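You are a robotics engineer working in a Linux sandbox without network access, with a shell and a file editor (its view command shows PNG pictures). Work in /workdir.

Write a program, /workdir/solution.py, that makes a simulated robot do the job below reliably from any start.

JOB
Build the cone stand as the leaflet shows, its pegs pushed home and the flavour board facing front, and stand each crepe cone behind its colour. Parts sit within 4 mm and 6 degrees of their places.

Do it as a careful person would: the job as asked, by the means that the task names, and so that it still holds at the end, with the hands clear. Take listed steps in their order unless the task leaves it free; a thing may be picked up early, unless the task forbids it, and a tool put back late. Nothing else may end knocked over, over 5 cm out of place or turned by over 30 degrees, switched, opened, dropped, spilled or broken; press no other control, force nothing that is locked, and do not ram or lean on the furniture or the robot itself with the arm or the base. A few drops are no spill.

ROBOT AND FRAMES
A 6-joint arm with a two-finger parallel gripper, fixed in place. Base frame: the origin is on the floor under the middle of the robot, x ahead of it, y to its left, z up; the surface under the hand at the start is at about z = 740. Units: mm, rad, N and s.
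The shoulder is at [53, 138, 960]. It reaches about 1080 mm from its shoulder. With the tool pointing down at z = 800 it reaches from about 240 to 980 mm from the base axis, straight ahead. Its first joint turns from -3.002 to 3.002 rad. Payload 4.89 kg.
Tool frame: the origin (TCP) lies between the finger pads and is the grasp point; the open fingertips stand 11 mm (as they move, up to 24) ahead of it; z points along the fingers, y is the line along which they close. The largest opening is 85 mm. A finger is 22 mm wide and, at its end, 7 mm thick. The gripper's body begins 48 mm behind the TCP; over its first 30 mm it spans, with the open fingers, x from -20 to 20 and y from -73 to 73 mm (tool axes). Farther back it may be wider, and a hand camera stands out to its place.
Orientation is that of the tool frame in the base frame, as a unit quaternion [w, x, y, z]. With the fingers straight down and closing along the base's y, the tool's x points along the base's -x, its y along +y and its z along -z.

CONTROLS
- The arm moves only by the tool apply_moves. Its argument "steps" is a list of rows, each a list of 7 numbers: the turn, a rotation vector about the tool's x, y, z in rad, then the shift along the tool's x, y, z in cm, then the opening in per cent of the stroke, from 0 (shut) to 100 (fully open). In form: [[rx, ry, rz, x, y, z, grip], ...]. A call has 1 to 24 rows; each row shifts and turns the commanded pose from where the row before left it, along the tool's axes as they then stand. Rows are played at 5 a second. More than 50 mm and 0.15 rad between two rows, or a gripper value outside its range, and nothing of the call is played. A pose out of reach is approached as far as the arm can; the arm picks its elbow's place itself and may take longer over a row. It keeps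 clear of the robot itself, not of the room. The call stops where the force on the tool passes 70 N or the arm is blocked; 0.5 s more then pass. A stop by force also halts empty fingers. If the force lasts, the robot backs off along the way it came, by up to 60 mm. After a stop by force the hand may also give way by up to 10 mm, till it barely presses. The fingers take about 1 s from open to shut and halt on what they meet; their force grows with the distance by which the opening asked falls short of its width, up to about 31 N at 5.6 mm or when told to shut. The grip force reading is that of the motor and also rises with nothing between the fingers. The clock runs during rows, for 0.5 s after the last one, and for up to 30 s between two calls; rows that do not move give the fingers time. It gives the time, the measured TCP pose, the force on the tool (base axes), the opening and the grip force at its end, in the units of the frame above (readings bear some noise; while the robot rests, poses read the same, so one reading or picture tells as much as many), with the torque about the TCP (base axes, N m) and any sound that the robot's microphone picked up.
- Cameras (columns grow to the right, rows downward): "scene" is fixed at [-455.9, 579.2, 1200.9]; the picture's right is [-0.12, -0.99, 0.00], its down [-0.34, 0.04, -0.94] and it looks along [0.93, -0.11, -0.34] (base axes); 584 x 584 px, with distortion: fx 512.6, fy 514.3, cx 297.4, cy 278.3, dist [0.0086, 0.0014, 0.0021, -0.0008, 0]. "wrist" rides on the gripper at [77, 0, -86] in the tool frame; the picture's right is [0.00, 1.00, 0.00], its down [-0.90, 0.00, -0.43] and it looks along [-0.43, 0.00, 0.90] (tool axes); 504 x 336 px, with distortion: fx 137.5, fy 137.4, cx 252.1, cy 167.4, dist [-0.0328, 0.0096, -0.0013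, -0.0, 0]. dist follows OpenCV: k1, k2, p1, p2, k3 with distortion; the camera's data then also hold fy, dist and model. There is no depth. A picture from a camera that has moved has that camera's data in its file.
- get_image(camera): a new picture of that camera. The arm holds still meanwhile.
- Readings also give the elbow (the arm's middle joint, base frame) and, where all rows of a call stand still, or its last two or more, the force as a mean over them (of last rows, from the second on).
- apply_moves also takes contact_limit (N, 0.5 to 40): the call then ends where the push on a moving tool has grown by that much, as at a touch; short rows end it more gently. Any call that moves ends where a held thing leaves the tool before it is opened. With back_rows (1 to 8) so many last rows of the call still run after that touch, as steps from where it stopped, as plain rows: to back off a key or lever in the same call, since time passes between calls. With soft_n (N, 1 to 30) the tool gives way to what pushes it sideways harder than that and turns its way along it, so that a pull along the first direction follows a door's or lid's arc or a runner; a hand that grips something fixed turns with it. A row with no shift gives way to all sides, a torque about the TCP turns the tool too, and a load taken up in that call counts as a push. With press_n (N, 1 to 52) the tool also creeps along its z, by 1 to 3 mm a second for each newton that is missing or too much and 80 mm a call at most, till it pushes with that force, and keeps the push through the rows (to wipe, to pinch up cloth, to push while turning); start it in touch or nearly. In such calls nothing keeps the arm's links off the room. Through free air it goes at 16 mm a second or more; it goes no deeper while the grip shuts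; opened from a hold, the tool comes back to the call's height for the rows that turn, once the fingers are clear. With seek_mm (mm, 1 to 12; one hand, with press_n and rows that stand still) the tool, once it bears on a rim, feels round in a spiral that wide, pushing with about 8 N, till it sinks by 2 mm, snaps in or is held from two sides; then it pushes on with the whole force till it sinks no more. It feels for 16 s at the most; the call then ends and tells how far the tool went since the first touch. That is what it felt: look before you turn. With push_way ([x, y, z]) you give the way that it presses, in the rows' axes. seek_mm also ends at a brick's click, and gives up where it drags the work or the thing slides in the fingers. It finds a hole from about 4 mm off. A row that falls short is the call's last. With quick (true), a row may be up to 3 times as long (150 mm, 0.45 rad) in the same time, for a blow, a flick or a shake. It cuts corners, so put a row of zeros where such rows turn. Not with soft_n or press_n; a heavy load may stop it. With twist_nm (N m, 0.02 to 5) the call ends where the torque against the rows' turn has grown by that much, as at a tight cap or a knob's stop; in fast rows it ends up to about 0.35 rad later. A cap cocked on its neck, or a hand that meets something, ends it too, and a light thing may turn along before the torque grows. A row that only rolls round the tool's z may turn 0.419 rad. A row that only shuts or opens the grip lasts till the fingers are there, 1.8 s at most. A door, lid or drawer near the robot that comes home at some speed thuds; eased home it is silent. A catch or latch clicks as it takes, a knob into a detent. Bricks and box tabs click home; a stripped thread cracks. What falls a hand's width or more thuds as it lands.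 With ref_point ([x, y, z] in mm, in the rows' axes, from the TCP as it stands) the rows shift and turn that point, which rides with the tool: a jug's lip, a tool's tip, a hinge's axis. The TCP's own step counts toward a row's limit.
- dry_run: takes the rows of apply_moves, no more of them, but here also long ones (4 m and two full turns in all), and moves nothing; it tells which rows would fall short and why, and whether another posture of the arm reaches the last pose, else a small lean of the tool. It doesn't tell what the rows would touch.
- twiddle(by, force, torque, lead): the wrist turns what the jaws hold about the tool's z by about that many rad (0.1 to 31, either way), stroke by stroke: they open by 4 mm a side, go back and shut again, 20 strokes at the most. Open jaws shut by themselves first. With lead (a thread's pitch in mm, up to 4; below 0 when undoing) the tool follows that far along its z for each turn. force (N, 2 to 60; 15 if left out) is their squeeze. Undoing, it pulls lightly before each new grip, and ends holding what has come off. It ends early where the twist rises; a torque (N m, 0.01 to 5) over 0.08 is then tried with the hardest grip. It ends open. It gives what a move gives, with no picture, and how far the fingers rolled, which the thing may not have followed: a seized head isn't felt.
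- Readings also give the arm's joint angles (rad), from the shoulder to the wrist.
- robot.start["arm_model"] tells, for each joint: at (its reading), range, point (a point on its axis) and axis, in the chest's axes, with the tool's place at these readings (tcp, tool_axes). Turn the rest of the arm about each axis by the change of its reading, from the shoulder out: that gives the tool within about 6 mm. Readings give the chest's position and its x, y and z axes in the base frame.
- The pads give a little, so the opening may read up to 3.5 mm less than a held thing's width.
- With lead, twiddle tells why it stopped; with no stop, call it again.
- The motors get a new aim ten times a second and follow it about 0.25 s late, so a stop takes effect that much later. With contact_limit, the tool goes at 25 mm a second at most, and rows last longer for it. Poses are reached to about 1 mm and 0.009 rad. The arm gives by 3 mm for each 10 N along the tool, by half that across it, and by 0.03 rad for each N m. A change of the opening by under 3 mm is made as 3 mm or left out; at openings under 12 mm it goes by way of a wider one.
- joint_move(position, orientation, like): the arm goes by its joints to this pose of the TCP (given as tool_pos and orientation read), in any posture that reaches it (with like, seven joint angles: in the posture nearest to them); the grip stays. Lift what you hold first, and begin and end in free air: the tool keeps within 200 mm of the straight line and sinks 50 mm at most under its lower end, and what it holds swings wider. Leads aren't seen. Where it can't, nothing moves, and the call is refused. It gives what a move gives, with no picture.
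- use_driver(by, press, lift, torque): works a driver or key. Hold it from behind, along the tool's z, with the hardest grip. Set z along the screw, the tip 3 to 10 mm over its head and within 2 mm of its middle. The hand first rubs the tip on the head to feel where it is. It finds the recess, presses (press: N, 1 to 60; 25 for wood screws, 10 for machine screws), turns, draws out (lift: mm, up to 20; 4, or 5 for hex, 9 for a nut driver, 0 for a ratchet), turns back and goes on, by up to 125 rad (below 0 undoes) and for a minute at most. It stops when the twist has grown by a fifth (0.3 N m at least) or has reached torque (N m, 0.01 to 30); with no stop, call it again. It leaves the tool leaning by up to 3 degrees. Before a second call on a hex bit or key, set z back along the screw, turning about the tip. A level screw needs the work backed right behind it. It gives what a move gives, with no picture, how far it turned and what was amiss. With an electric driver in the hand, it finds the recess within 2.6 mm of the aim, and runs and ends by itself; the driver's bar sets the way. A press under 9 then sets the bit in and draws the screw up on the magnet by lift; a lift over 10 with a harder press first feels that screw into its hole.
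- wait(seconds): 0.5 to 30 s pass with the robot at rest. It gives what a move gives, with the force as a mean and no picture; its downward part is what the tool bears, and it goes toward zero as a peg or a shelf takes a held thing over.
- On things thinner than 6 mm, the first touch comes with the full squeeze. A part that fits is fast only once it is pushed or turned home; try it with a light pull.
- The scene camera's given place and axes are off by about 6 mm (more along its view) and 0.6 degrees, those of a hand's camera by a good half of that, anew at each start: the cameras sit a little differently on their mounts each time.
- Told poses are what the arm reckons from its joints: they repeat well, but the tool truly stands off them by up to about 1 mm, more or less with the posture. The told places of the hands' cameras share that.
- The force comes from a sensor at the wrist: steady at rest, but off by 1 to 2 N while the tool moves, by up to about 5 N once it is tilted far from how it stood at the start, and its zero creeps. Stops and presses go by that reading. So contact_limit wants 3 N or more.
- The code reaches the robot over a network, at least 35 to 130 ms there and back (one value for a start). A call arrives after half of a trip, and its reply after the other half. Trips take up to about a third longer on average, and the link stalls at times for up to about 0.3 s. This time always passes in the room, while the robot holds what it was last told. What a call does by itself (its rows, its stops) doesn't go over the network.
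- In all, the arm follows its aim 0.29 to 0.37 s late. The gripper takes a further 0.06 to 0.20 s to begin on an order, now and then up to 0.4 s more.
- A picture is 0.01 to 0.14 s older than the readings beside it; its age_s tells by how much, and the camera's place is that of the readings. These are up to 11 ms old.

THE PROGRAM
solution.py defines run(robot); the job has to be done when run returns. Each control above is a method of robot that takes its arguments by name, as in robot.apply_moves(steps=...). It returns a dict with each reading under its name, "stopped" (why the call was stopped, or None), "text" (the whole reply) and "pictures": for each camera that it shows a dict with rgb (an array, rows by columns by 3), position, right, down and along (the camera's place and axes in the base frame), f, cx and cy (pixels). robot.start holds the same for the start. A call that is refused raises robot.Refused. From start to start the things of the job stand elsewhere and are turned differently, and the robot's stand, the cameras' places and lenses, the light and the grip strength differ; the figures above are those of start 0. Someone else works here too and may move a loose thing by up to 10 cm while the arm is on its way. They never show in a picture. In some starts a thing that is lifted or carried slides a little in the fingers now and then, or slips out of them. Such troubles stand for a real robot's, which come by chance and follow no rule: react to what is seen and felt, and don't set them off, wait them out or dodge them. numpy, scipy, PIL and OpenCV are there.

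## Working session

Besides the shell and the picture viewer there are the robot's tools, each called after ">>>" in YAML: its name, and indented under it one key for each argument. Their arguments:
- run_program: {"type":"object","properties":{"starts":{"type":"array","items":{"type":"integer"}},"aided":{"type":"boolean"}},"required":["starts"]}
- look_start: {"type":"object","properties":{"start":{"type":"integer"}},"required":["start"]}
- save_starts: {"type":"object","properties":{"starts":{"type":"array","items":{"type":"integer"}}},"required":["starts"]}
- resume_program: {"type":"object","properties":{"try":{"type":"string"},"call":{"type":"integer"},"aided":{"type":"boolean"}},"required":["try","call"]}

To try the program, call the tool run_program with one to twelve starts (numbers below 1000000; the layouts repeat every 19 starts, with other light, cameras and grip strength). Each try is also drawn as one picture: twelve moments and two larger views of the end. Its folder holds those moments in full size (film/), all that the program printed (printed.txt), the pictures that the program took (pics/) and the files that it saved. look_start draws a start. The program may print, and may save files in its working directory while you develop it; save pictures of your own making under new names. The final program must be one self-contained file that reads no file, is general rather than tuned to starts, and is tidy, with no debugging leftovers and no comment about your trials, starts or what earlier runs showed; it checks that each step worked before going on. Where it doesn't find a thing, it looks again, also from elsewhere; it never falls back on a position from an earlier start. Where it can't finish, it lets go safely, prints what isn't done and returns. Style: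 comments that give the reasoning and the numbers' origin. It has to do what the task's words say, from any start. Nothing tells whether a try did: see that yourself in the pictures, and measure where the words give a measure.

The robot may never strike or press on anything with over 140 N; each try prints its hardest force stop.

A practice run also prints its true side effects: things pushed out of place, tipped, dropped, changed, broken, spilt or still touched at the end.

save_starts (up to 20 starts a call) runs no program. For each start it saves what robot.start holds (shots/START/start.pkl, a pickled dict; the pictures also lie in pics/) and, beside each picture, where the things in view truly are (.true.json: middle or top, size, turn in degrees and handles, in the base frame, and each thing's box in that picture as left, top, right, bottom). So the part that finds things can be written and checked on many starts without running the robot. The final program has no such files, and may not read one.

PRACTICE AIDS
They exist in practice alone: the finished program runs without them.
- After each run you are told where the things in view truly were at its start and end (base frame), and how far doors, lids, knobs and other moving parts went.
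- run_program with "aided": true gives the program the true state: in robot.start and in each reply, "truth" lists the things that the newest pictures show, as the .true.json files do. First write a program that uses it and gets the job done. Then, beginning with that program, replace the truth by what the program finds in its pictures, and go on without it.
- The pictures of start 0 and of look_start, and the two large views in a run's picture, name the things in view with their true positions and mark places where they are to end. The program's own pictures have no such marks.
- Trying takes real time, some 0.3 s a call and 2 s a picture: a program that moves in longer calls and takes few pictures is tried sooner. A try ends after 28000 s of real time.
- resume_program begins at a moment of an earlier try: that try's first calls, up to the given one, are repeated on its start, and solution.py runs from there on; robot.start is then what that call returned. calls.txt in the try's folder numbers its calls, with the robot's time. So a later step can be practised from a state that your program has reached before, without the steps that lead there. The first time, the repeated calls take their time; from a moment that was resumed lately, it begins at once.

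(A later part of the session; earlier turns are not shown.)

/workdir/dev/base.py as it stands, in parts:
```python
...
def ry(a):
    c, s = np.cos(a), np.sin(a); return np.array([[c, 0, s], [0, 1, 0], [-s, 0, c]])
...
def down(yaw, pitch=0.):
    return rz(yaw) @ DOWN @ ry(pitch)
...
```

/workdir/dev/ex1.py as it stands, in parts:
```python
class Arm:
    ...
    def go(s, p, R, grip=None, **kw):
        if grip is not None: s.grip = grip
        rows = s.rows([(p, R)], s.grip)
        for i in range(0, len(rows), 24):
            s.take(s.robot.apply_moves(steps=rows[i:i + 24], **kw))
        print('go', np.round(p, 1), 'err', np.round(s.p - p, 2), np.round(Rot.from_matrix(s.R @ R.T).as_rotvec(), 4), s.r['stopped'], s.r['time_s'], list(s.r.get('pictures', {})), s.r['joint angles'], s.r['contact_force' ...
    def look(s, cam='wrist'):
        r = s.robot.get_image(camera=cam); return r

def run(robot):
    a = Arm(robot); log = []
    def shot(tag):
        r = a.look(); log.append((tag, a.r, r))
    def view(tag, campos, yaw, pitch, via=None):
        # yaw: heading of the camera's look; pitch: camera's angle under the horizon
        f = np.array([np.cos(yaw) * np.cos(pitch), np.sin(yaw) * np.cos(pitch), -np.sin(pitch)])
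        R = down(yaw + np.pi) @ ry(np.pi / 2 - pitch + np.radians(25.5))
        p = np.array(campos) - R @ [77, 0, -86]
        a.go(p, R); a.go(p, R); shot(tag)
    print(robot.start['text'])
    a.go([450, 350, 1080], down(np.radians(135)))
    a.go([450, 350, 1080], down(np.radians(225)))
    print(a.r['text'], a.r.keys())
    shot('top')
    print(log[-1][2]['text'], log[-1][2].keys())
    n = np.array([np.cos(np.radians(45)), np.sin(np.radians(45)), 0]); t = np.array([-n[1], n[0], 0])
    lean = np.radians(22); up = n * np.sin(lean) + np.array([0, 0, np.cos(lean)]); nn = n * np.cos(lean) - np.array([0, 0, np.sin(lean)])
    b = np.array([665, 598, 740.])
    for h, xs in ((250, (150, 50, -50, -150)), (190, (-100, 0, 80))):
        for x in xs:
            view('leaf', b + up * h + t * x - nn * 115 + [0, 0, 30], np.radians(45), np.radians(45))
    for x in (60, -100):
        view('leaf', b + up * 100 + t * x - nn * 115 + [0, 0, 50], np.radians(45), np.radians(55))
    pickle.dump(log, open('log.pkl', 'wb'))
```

```bash
cd /workdir; python3 - <<'EOF'
s=open('dev/ex1.py').read()
i=s.index('def run(robot)')
s=s[:i]+'''def run(robot):
    a = Arm(robot); log = []
    def shot(tag):
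        r = a.look(); log.append((tag, a.r, r))
    def view(tag, campos, yaw, pitch):
        R = down(yaw) @ ry(-(np.pi / 2 - pitch - np.radians(25.5)))
        p = np.array(campos) - R @ [77, 0, -86]
        a.go(p, R); shot(tag)
    a.go([450, 350, 1080], down(np.radians(45)))
    a.go([450, 350, 1080], down(np.radians(45)))
    print(a.r['text'], a.r.keys())
    shot('top')
    print(log[-1][2]['text'], log[-1][2].keys())
    n = np.array([np.cos(np.radians(45)), np.sin(np.radians(45)), 0]); t = np.array([-n[1], n[0], 0])
    lean = np.radians(22); up = n * np.sin(lean) + np.array([0, 0, np.cos(lean)]); nn = n * np.cos(lean) - np.array([0, 0, np.sin(lean)])
    b = np.array([665, 598, 740.])
    for h, xs in ((250, (150, 50, -50, -150)), (170, (-100, 0, 70))):
        for x in xs:
            view('leaf', b + up * h + t * x - nn * 140, np.radians(45), np.radians(22))
    for x in (60, -100):
        view('leaf', b + up * 90 + t * x - nn * 140, np.radians(45), np.radians(22))
    a.go([500, 400, 1050], down(np.radians(45)))
    # plinth
    view('plinth', [560, 420, 960], np.radians(45), np.radians(75))
    view('plinth', [520, 470, 900], np.radians(45), np.radians(64.5))
    view('plinth', [640, 360, 900], np.radians(45), np.radians(64.5))
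    a.go([600, 300, 1000], down(np.radians(45)))
    view('cones', [800, 230, 1040], np.radians(45), np.radians(75))
    view('cones', [680, 130, 900], np.radians(45), np.radians(40))
    view('peg', [700, 30, 880], np.radians(45), np.radians(64.5))
    view('shelf', [560, 190, 900], np.radians(60), np.radians(75))
    a.go([400, 400, 1050], down(np.radians(45)))
    a.go([400, 500, 1050], down(np.radians(142)))
    view('cheek', [540, 520, 900], np.radians(142), np.radians(25))
    a.go([400, 500, 1050], down(np.radians(142)))
    view('cheek', [410, 620, 1050], np.radians(142), np.radians(75))
    view('board', [400, 750, 1000], np.radians(158), np.radians(64.5))
    view('peg', [290, 650, 880], np.radians(158), np.radians(64.5))
    view('peg', [260, 680, 860], np.radians(158), np.radians(64.5))
    pickle.dump(log, open('log.pkl', 'wb'))
'''
open('dev/ex1.py','w').write(s)
EOF
cat dev/base.py dev/ex1.py > solution.py; python3 -c "
exec(open('solution.py').read())
for pitch in (22,64.5,75):
    R = down(np.radians(0)) @ ry(-(np.pi / 2 - np.radians(pitch) - np.radians(25.5)))
    print(R@[-.43,0,.9], -R@[77,0,-86])
"
```

```text
[ 0.92506044  0.         -0.37304581] [114.87111279   0.         -11.38540498]
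[ 0.43  0.   -0.9 ] [ 77.   0. -86.]
[ 0.25878764  0.         -0.96329069] [ 60.03837269   0.         -98.59205751]
```

```bash
cd /workdir; sed -i 's/nn \* 140/nn * 150/; s/\[680, 130, 900\]/[660, 110, 900]/; s/\[540, 520, 900\]/[552, 511, 900]/' dev/ex1.py; cat dev/base.py dev/ex1.py > solution.py
```

```text
(no output)
```

>>> run_program:
  starts: [0]
  aided: true

```text
start 0: the program ran to its end; ended at 49 s after 50 calls; force stops 0; side effects: none; picture: runs/003_start0/film.png
truly, at the start (base frame, mm): stand plinth middle [595.0, 458.0, 753.0], turned 132.0 degrees; stand cheek middle [383.0, 641.0, 825.0], turned -38.0 degrees; stand cheek middle [427.0, 607.0, 825.0], turned -38.0 degrees; cone shelf middle [290.0, 471.0, 746.0], turned -49.0 degrees; locking peg middle [198.0, 717.0, 748.0], turned -76.0 degrees; locking peg middle [729.0, 14.0, 748.0], turned -155.0 degrees; red crepe cone middle [841.0, 290.0, 814.0], turned -45.0 degrees; yellow crepe cone middle [840.0, 184.0, 814.0], turned -45.0 degrees; brown crepe cone middle [735.0, 289.0, 814.0], turned -45.0 degrees; cone shelf middle [583.0, 216.0, 746.0], turned -30.0 degrees; locking peg middle [285.0, 656.0, 748.0], turned 143.0 degrees; locking peg middle [750.0, 83.0, 748.0], turned -59.0 degrees; red crepe cone middle [894.0, 238.0, 814.0], turned -45.0 degrees; yellow crepe cone middle [788.0, 236.0, 814.0], turned -45.0 degrees; brown crepe cone middle [789.0, 342.0, 814.0], turned -45.0 degrees; flavour board middle [342.0, 795.0, 773.0], turned 68.0 degrees
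truly, at the end (base frame, mm): stand plinth middle [551.0, 436.0, 753.0], turned 136.0 degrees; stand cheek middle [383.0, 641.0, 825.0], turned -38.0 degrees; stand cheek middle [427.0, 607.0, 825.0], turned -38.0 degrees; cone shelf middle [290.0, 471.0, 746.0], turned -49.0 degrees; locking peg middle [198.0, 717.0, 748.0], turned -76.0 degrees; locking peg middle [729.0, 14.0, 748.0], turned -155.0 degrees; red crepe cone middle [841.0, 290.0, 814.0], turned -45.0 degrees; yellow crepe cone middle [840.0, 184.0, 814.0], turned -45.0 degrees; brown crepe cone middle [735.0, 289.0, 814.0], turned -45.0 degrees; cone shelf middle [583.0, 216.0, 746.0], turned -30.0 degrees; locking peg middle [285.0, 656.0, 748.0], turned 143.0 degrees; locking peg middle [750.0, 83.0, 748.0], turned -59.0 degrees; red crepe cone middle [894.0, 238.0, 814.0], turned -45.0 degrees; yellow crepe cone middle [788.0, 236.0, 814.0], turned -45.0 degrees; brown crepe cone middle [789.0, 342.0, 814.0], turned -45.0 degrees; flavour board middle [342.0, 795.0, 773.0], turned 68.0 degrees
] [ 0.0034 -0.0029 -0.0014] None 18.7 [] [0.508, 0.223, 0.0, 1.56, 1.787, 1.569, -0.276] [0.2, 0.0, -0.2]
go [602.5 462.5 861.4] err [-0.85  0.35 -0.51] [-0.0042  0.0059  0.0042] None 20.4 [] [0.534, 0.744, 0.0, 1.234, 1.794, 1.618, -0.251] [-0.9, 0.5, 0.8]
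go [574.4 524.4 814. ] err [0.35 0.15 0.5 ] [-0.0029 -0.0034  0.0005] None 21.5 [] [0.613, 0.759, 0.0, 1.382, 2.142, 1.576, -0.175] [-0.1, 0.1, -0.4]
go [694.4 414.4 814. ] err [-0.65  0.95 -0.6 ] [ 0.0045 -0.0003  0.0005] None 24.0 [] [0.401, 0.808, 0.0, 1.295, 2.105, 1.567, -0.386] [-0.2, 0.3, 0.0]
go [ 600  300 1000] err [ 0.8 -0.9  0.3] [ 0.0045 -0.0003  0.0005] None 26.8 [] [0.284, 0.311, 0.0, 1.578, 1.89, 1.566, -0.503] [-0.3, 0.0, -0.5]
go [842.5 272.5 941.4] err [-0.05 -0.75 -0.71] [-0.0036  0.004   0.0025] None 28.7 [] [0.202, 1.051, 0.0, 0.461, 1.354, 1.676, -0.576] [-0.5, 0.4, -0.1]
go [734.8 184.8 853.7] err [-0.36  0.64  0.23] [-0.0002 -0.0084 -0.0052] None 30.5 [] [-0.031, 0.559, 0.0, 1.798, 2.669, 1.267, -0.764] [0.6, -0.5, -2.2]
go [754.4  84.4 794. ] err [-0.55 -0.35 -0.1 ] [-0.0004  0.0063  0.005 ] None 32.0 [] [-0.072, 0.719, 0.0, 1.52, 2.236, 1.573, -0.862] [0.0, 0.3, 0.2]
go [590.  242.  801.4] err [ 0.68  1.11 -0.21] [-0.0054 -0.0086 -0.0057] None 34.0 [] [0.255, 0.55, 0.0, 1.784, 2.21, 1.707, -0.775] [-0.2, 0.6, 0.7]
go [ 400  400 1050] err [ 1.7 -1.9  2. ] [0.0022 0.0052 0.0005] None 36.5 [] [0.6, 0.061, 0.0, 1.742, 1.799, 1.566, -0.187] [0.2, 0.1, -0.1]
go [ 400  500 1050] err [ 0.3  0.2 -0.4] [0.0013 0.0038 0.0077] None 39.8 [] [0.749, 0.253, 0.0, 1.522, 1.773, 1.567, -1.735] [0.2, 0.0, -0.1]
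go [462.1 581.3 882.6] err [1.13 0.34 1.28] [-0.0013 -0.0019 -0.0079] None 41.5 [] [0.56, 0.674, 0.0, 1.417, 1.824, 0.929, -2.002] [-0.5, 0.4, -1.1]
go [ 400  500 1050] err [-0.6 -0.7 -1.2] [ 0.007   0.0018 -0.003 ] None 43.2 [] [0.747, 0.248, 0.0, 1.534, 1.785, 1.566, -1.726] [-0.4, 0.7, 0.1]
go [362.7 657.  951.4] err [-0.79 -0.36 -1.01] [-0.0052 -0.0053  0.0088] None 45.1 [] [1.018, 0.623, 0.0, 1.246, 1.847, 1.759, -1.468] [0.3, -0.2, 0.0]
go [328.6 778.8 914. ] err [0.69 0.26 0.7 ] [-0.0012  0.0043 -0.0045] None 46.4 [] [1.073, 0.885, 0.0, 0.869, 1.751, 1.567, -1.679] [-0.2, 0.4, -0.5]
go [218.6 678.8 794. ] err [ 0.99 -0.14 -0.2 ] [ 0.0012 -0.0043  0.0017] None 48.2 [] [1.148, 0.714, 0.0, 1.534, 2.251, 1.574, -1.611] [-0.1, 0.4, 0.1]
go [188.6 708.8 774. ] err [-0.51  0.66 -0.3 ] [-0.0008 -0.0039  0.0017] None 49.3 [] [1.206, 0.789, 0.0, 1.452, 2.241, 1.574, -1.553] [-0.2, 0.1, -0.2]
```

```bash
cd /workdir; ls runs/003_start0 runs/003_start0/pics | head -80; head -c 4000 runs/003_start0/printed.txt; head -c 1500 runs/003_start0/calls.txt; python3 - <<'EOF'
import pickle,cv2,numpy as np
L=pickle.load(open('runs/003_start0/log.pkl','rb'))
for i,(t,a,r) in enumerate(L):
    pl=[x['centre'] for x in r.get('truth',[]) if 'plinth' in x['name']]
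    print(i,t,r['time_s'] if 'time_s' in r else None,pl)
def g(i,f=2,rot=False):
    im=L[i][2]['pictures']['wrist']['rgb'][...,::-1]
    if rot: im=im[::-1,::-1]
    return cv2.resize(im,None,fx=f,fy=f,interpolation=cv2.INTER_CUBIC)
cv2.imwrite('v/a.png',np.vstack([np.hstack([g(i,2,1),g(i+1,2,1)]) for i in (1,3)]))
cv2.imwrite('v/b.png',np.vstack([np.hstack([g(i,2,1),g(i+1,2,1)]) for i in (5,8)]))
EOF
```

```text
runs/003_start0:
calls.txt
film
film.png
log.pkl
pics
printed.txt
solution.py

runs/003_start0/pics:
000_scene.json
000_scene.png
000_wrist.json
000_wrist.png
003_wrist.json
003_wrist.png
006_wrist.json
006_wrist.png
008_wrist.json
008_wrist.png
010_wrist.json
010_wrist.png
012_wrist.json
012_wrist.png
015_wrist.json
015_wrist.png
017_wrist.json
017_wrist.png
019_wrist.json
019_wrist.png
021_wrist.json
021_wrist.png
024_wrist.json
024_wrist.png
027_wrist.json
027_wrist.png
030_wrist.json
030_wrist.png
032_wrist.json
032_wrist.png
036_wrist.json
036_wrist.png
038_wrist.json
038_wrist.png
041_wrist.json
041_wrist.png
043_wrist.json
043_wrist.png
048_wrist.json
048_wrist.png
052_wrist.json
052_wrist.png
054_wrist.json
054_wrist.png
056_wrist.json
056_wrist.png
058_wrist.json
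058_wrist.png
go [ 450  350 1080] err [-0.6  0.3  0.2] [-0.0045  0.0003 -0.0014] None 1.9 [] [0.476, 0.047, 0.0, 1.682, 1.726, 1.574, -0.309] [0.2, 0.3, 0.1]
go [ 450  350 1080] err [ 0.5 -0.1  0. ] [ 0.0063  0.0004 -0.0014] None 2.8 [] [0.469, 0.045, 0.0, 1.686, 1.733, 1.566, -0.314] [0.0, 0.3, -0.4]
time_s: 2.8
tool_pos: [450.5, 349.9, 1080.0]
orientation: [0.001, -0.382, 0.924, 0.003]
contact_force: [0.0, 0.3, -0.4]
torque: [-0.03, 0.0, 0.01]
width: 85.2
gripper_force: 0.1
joint angles: [0.469, 0.045, 0.0, 1.686, 1.733, 1.566, -0.314]
elbow: [74.1, 14.8, 1385.0]
joints allow a turn about the tool's z of: [3.316, -2.618]
chest position: [-0.2, 0.0, 960.1]
chest axes: [[1.0, 0.0, 0.0], [0.0, 1.0, 0.0], [0.0, 0.0, 1.0]] dict_keys(['stopped', 'text', 'time_s', 'tool_pos', 'orientation', 'contact_force', 'torque', 'width', 'gripper_force', 'joint angles', 'elbow', "joints allow a turn about the tool's z of", 'chest position', 'chest axes', 'truth', 'pictures'])
taken dict_keys(['stopped', 'text', 'taken', 'truth', 'pictures'])
go [ 608.   753.2 1016.6] err [-2.34  0.43 -1.  ] [-0.0068  0.0037  0.003 ] None 5.6 [] [0.803, 0.824, 0.0, 1.059, 2.618, 1.583, 0.009] [1.2, -1.1, -3.5]
go [ 678.7  682.5 1016.6] err [ 0.35 -0.46 -0.1 ] [ 0.0056 -0.0029  0.0023] None 6.9 [] [0.665, 0.792, 0.0, 1.124, 2.658, 1.485, -0.089] [1.0, -0.6, -3.8]
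go [ 749.5  611.7 1016.6] err [ 0.04 -0.35 -0.3 ] [ 0.0049 -0.0011  0.0026] None 8.3 [] [0.534, 0.791, 0.0, 1.124, 2.642, 1.396, -0.187] [0.8, -0.7, -3.5]
go [ 820.2  541.  1016.6] err [-0.57  0.06  0.9 ] [-0.0027  0.0013 -0.0044] None 9.6 [] [0.412, 0.82, 0.0, 1.058, 2.583, 1.326, -0.279] [1.2, -1.1, -3.7]
go [763.6 555.2 942.4] err [ 0.68  0.3  -0.13] [-0.0037 -0.0019  0.0012] None 11.0 [] [0.459, 0.812, 0.0, 1.288, 2.815, 1.353, -0.248] [1.0, -1.0, -3.4]
go [692.9 625.9 942.4] err [-0.61  0.09 -0.13] [-0.0037 -0.0019  0.0012] None 12.3 [] [0.593, 0.798, 0.0, 1.318, 2.847, 1.443, -0.145] [1.1, -1.2, -3.6]
go [643.4 675.4 942.4] err [-0.02 -0.11  0.27] [ 0.0028  0.0008 -0.0003] None 13.6 [] [0.689, 0.806, 0.0, 1.304, 2.852, 1.506, -0.068] [1.2, -1.1, -3.7]
go [629.3 647.1 868.3] err [0.5  0.35 0.05] [ 0.0042 -0.0006 -0.0023] None 14.8 [] [0.672, 0.852, 0.0, 1.449, 3.044, 1.492, -0.08] [1.0, -0.7, -3.3]
go [742.4 534.  868.3] err [-0.03 -0.21 -0.45] [-0.004   0.0008 -0.001 ] None 16.3 [] [0.445, 0.853, 0.0, 1.433, 2.995, 1.346, -0.258] [0.5, -0.6, -3.0]
go [ 500  400 1050] err [ 0.  -1.1 -0.2] [ 0.0034 -0.0029 -0.0014] None 18.7 [] [0.508, 0.223, 0.0, 1.56, 1.787, 1.569, -0.276] [0.2, 0.0, -0.2]
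go [602.5 462.5 861.4] err [-0.85  0.35 -0.51] [-0.0042  0.0059  0.0042] None 20.4 [] [0.534, 0.744, 0.0, 1.234, 1.794, 1.618, -0.251] [-0.9, 0.5, 0.8]
go [574.4 524.4 814. ] err [0.35 0.15 0.5 ] [-0.0029 -0.0034  0.0005] None 21.5 [] [0.613, 0.759, 0.0, 1.382, 2.142, 1.576, -0.175] [-0.1, 0.1, -0.4]
go [694.4 414.4 814. ] err [-0.65  0.95 -0.6 ] [ 0.0045 -0.0003  0.0005] None 24.0 [] [0.401, 0.808, 0.0, 1.295, 2.105, 1.567, -0.386] [-0.2, 0.3, 0.0]
go [ 600  300 1000] err [ 0.8 -0.9  0.3] [ 0.0045 -0.0003  0.0005] None 26.8 [] [0.284, 0.311, 0.0, 1.578, 1.89, 1.566, -0.503] [-0.3, 0.0, -0.5]
go [842.5 272.5 941.4] err [-0.05 -0.75 -0.71] [-0.0036  0.004   0.0025] None 28.7 [] [0.202, 1.051, 0.0, 0.461, 1.354, 1.676, -0.576] [-0.5, 0.4, -0.1]
go [734.8 184.8 853.7] err [-0.36  0.64  0.23] [-0.0002 -0.0084 -0.0052] None 30.5 [] [-0.031, 0.559, 0.0, 1.798, 2.669, 1.267, -0.764] [0.6, -0.5, -2.2]
go [754.4  84.4 794. ] err [-0.55 -0.35 -0.1 ] [-0.0004  0.0063  0.005 ] None 32.0 [] [-0.072, 0.719, 0.0, 1.52, 2.236, 1.573, -0.862] [0.0, 0.3, 0.2]
go [590.  242.  801.4] err [ 0.68  1.11 -0.21] [-0.0054 -0.0086 -0.0057] None 34.0 [] [0.255, 0.55, 0.0, 1.784, 2.21, 1.707, -0.775] [-0.2, 0.6, 0.7]
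go [ 400  400 1050] err [ 1.7 -1.9  2. ] [0.0022 0.0052 0.0005] None 36.5 [] [0.6, 0.061, 0.0, 1.742, 1.799, 1.566, -0.187] [0.2, 0.1, -0.1]
go [ 400  500 1050] err [ 0.3  0.2 -0.4] [0.0013 0.0038 0.0077] None 39.8 [] [0.749, 0.253, 0.0, 1.51 1.9 s apply_moves
2 2.8 s apply_moves
3 2.9 s get_image
4 5.6 s apply_moves
5 5.6 s get_image
6 6.9 s apply_moves
7 7.0 s get_image
8 8.3 s apply_moves
9 8.3 s get_image
10 9.6 s apply_moves
11 9.7 s get_image
12 11.0 s apply_moves
13 11.0 s get_image
14 12.3 s apply_moves
15 12.3 s get_image
16 13.6 s apply_moves
17 13.7 s get_image
18 14.8 s apply_moves
19 14.8 s get_image
20 16.3 s apply_moves
21 16.4 s get_image
22 18.7 s apply_moves
23 20.4 s apply_moves
24 20.4 s get_image
25 21.5 s apply_moves
26 21.6 s get_image
27 24.0 s apply_moves
28 24.0 s get_image
29 26.8 s apply_moves
30 28.7 s apply_moves
31 28.7 s get_image
32 30.5 s apply_moves
33 30.5 s get_image
34 32.0 s apply_moves
35 32.1 s get_image
36 34.0 s apply_moves
37 34.0 s get_image
38 36.5 s apply_moves
39 39.8 s apply_moves
40 41.5 s apply_moves
41 41.5 s get_image
42 43.2 s apply_moves
43 45.1 s apply_moves
44 45.1 s get_image
45 46.4 s apply_moves
46 46.5 s get_image
47 48.2 s apply_moves
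48 48.2 s get_image
49 49.3 s apply_moves
50 49.4 s get_image
0 top None [[595.0, 458.0, 753.0]]
1 leaf None [[595.0, 458.0, 753.0]]
2 leaf None [[595.0, 458.0, 753.0]]
3 leaf None [[595.0, 458.0, 753.0]]
4 leaf None [[595.0, 458.0, 753.0]]
5 leaf None [[595.0, 458.0, 753.0]]
6 leaf None [[595.0, 458.0, 753.0]]
7 leaf None [[595.0, 458.0, 753.0]]
8 leaf None [[595.0, 458.0, 753.0]]
9 leaf None [[595.0, 458.0, 753.0]]
10 plinth None [[595.0, 458.0, 753.0]]
11 plinth None [[561.0, 441.0, 753.0]]
12 plinth None [[551.0, 436.0, 753.0]]
13 cones None [[551.0, 436.0, 753.0]]
14 cones None [[551.0, 436.0, 753.0]]
15 peg None [[551.0, 436.0, 753.0]]
16 shelf None [[551.0, 436.0, 753.0]]
17 cheek None [[551.0, 436.0, 753.0]]
18 cheek None [[551.0, 436.0, 753.0]]
19 board None [[551.0, 436.0, 753.0]]
20 peg None [[551.0, 436.0, 753.0]]
21 peg None [[551.0, 436.0, 753.0]]
```

View /workdir/v/a.png

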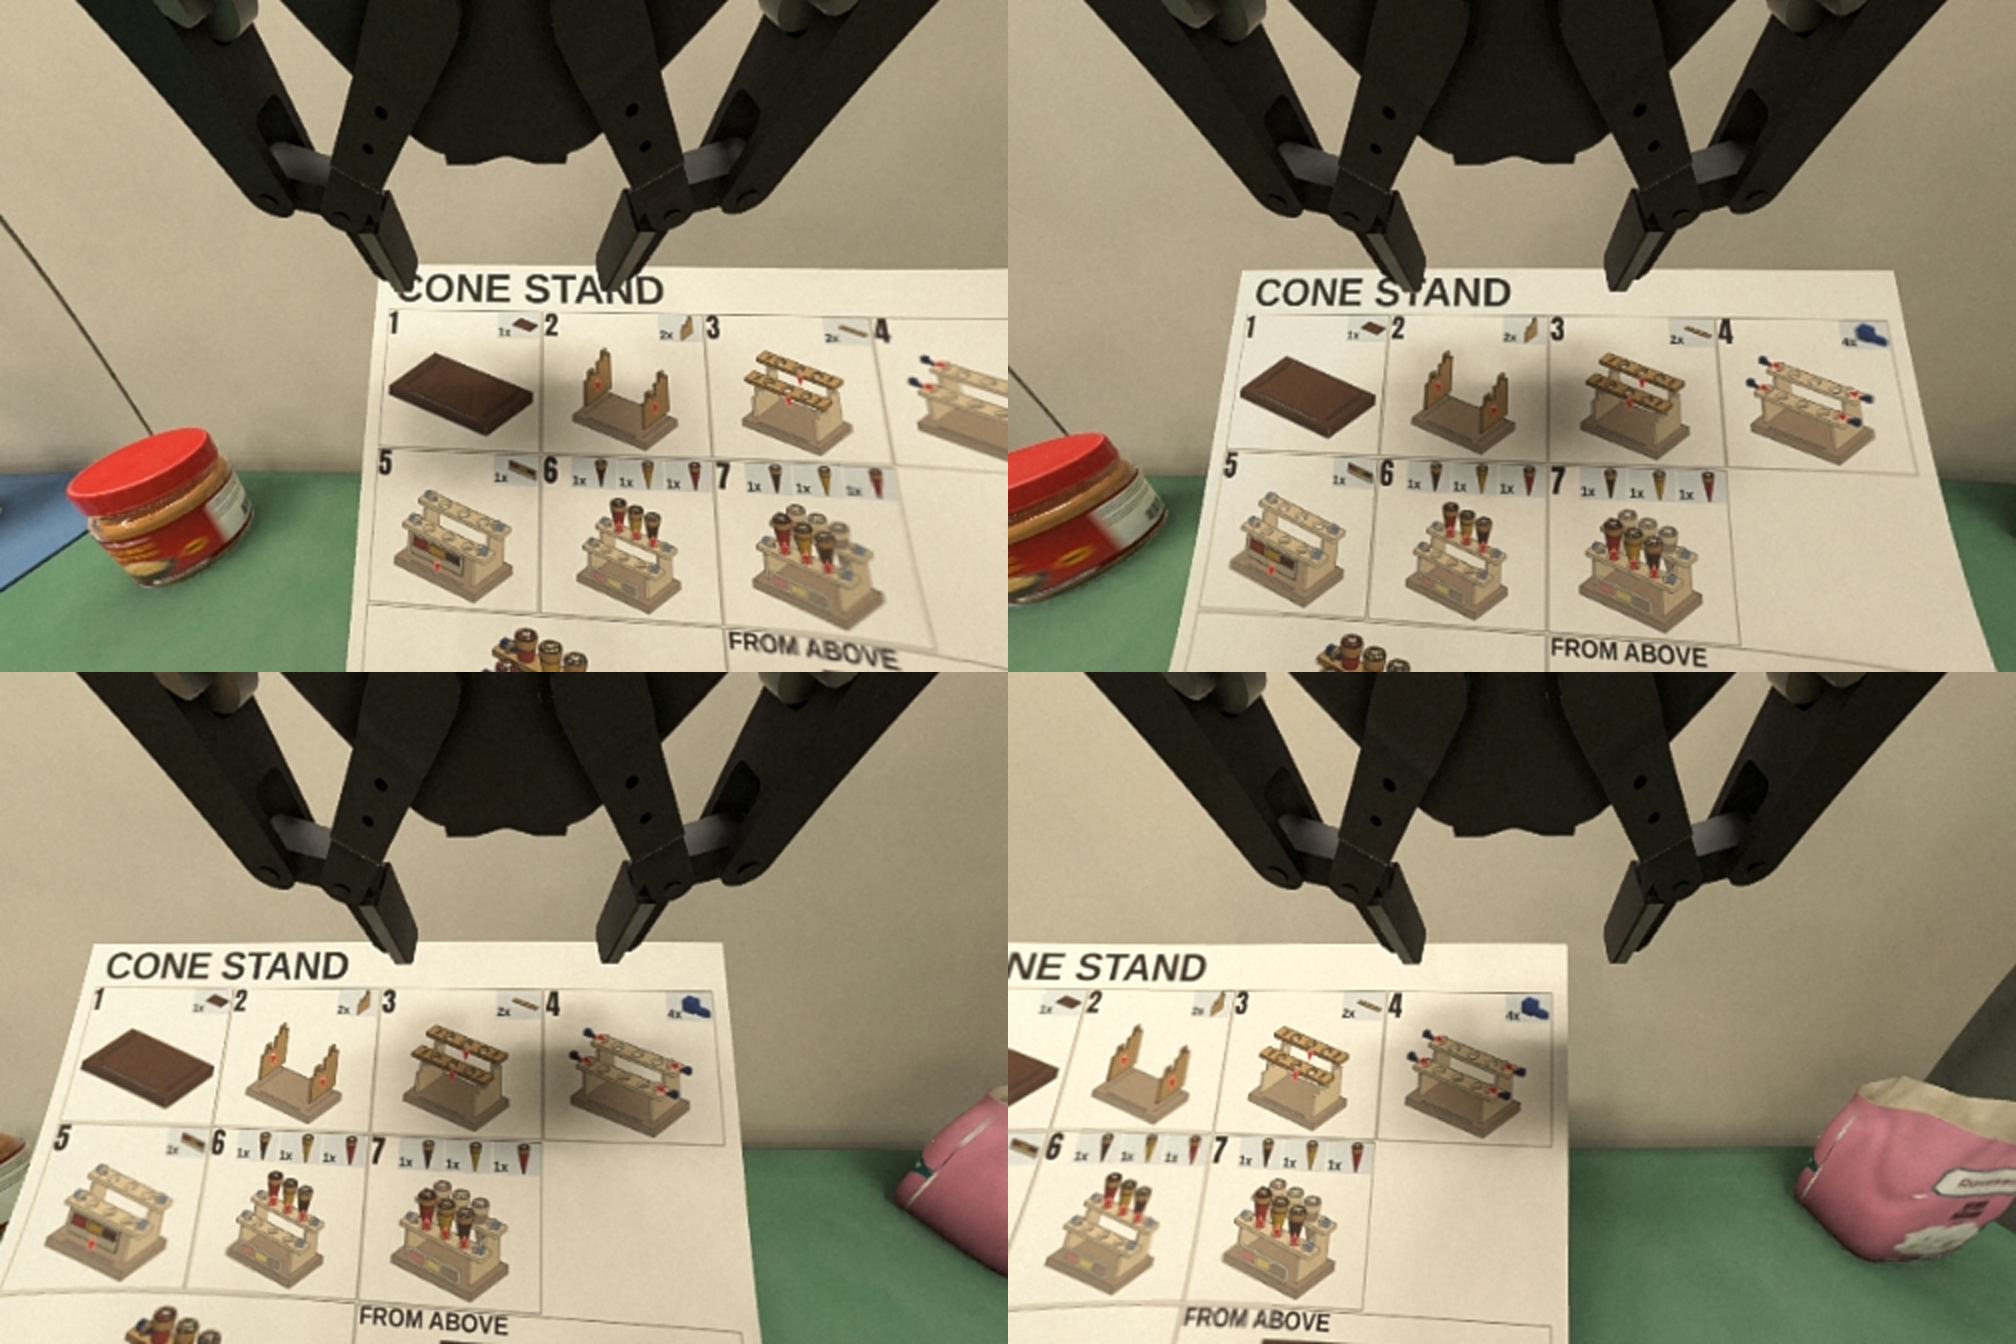

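```bash
cd /workdir; python3 - <<'EOF'
import pickle,cv2,numpy as np
L=pickle.load(open('runs/003_start0/log.pkl','rb'))
def g(i,f=2,rot=False,box=None):
    im=L[i][2]['pictures']['wrist']['rgb'][...,::-1]
    if rot: im=im[::-1,::-1]
    if box: im=im[box[1]:box[3],box[0]:box[2]]
    return cv2.resize(im,None,fx=f,fy=f,interpolation=cv2.INTER_CUBIC)
cv2.imwrite('v/a.png',np.vstack([g(6,4,1,(70,60,440,290)),g(8,4,1,(100,130,470,300))]))
cv2.imwrite('v/b.png',np.vstack([np.hstack([g(i,2),g(i+1,2)]) for i in (10,12,14)]))
cv2.imwrite('v/c.png',np.vstack([np.hstack([g(i,2),g(i+1,2)]) for i in (16,18,20)]))
EOF
```

```text
(no output)
```

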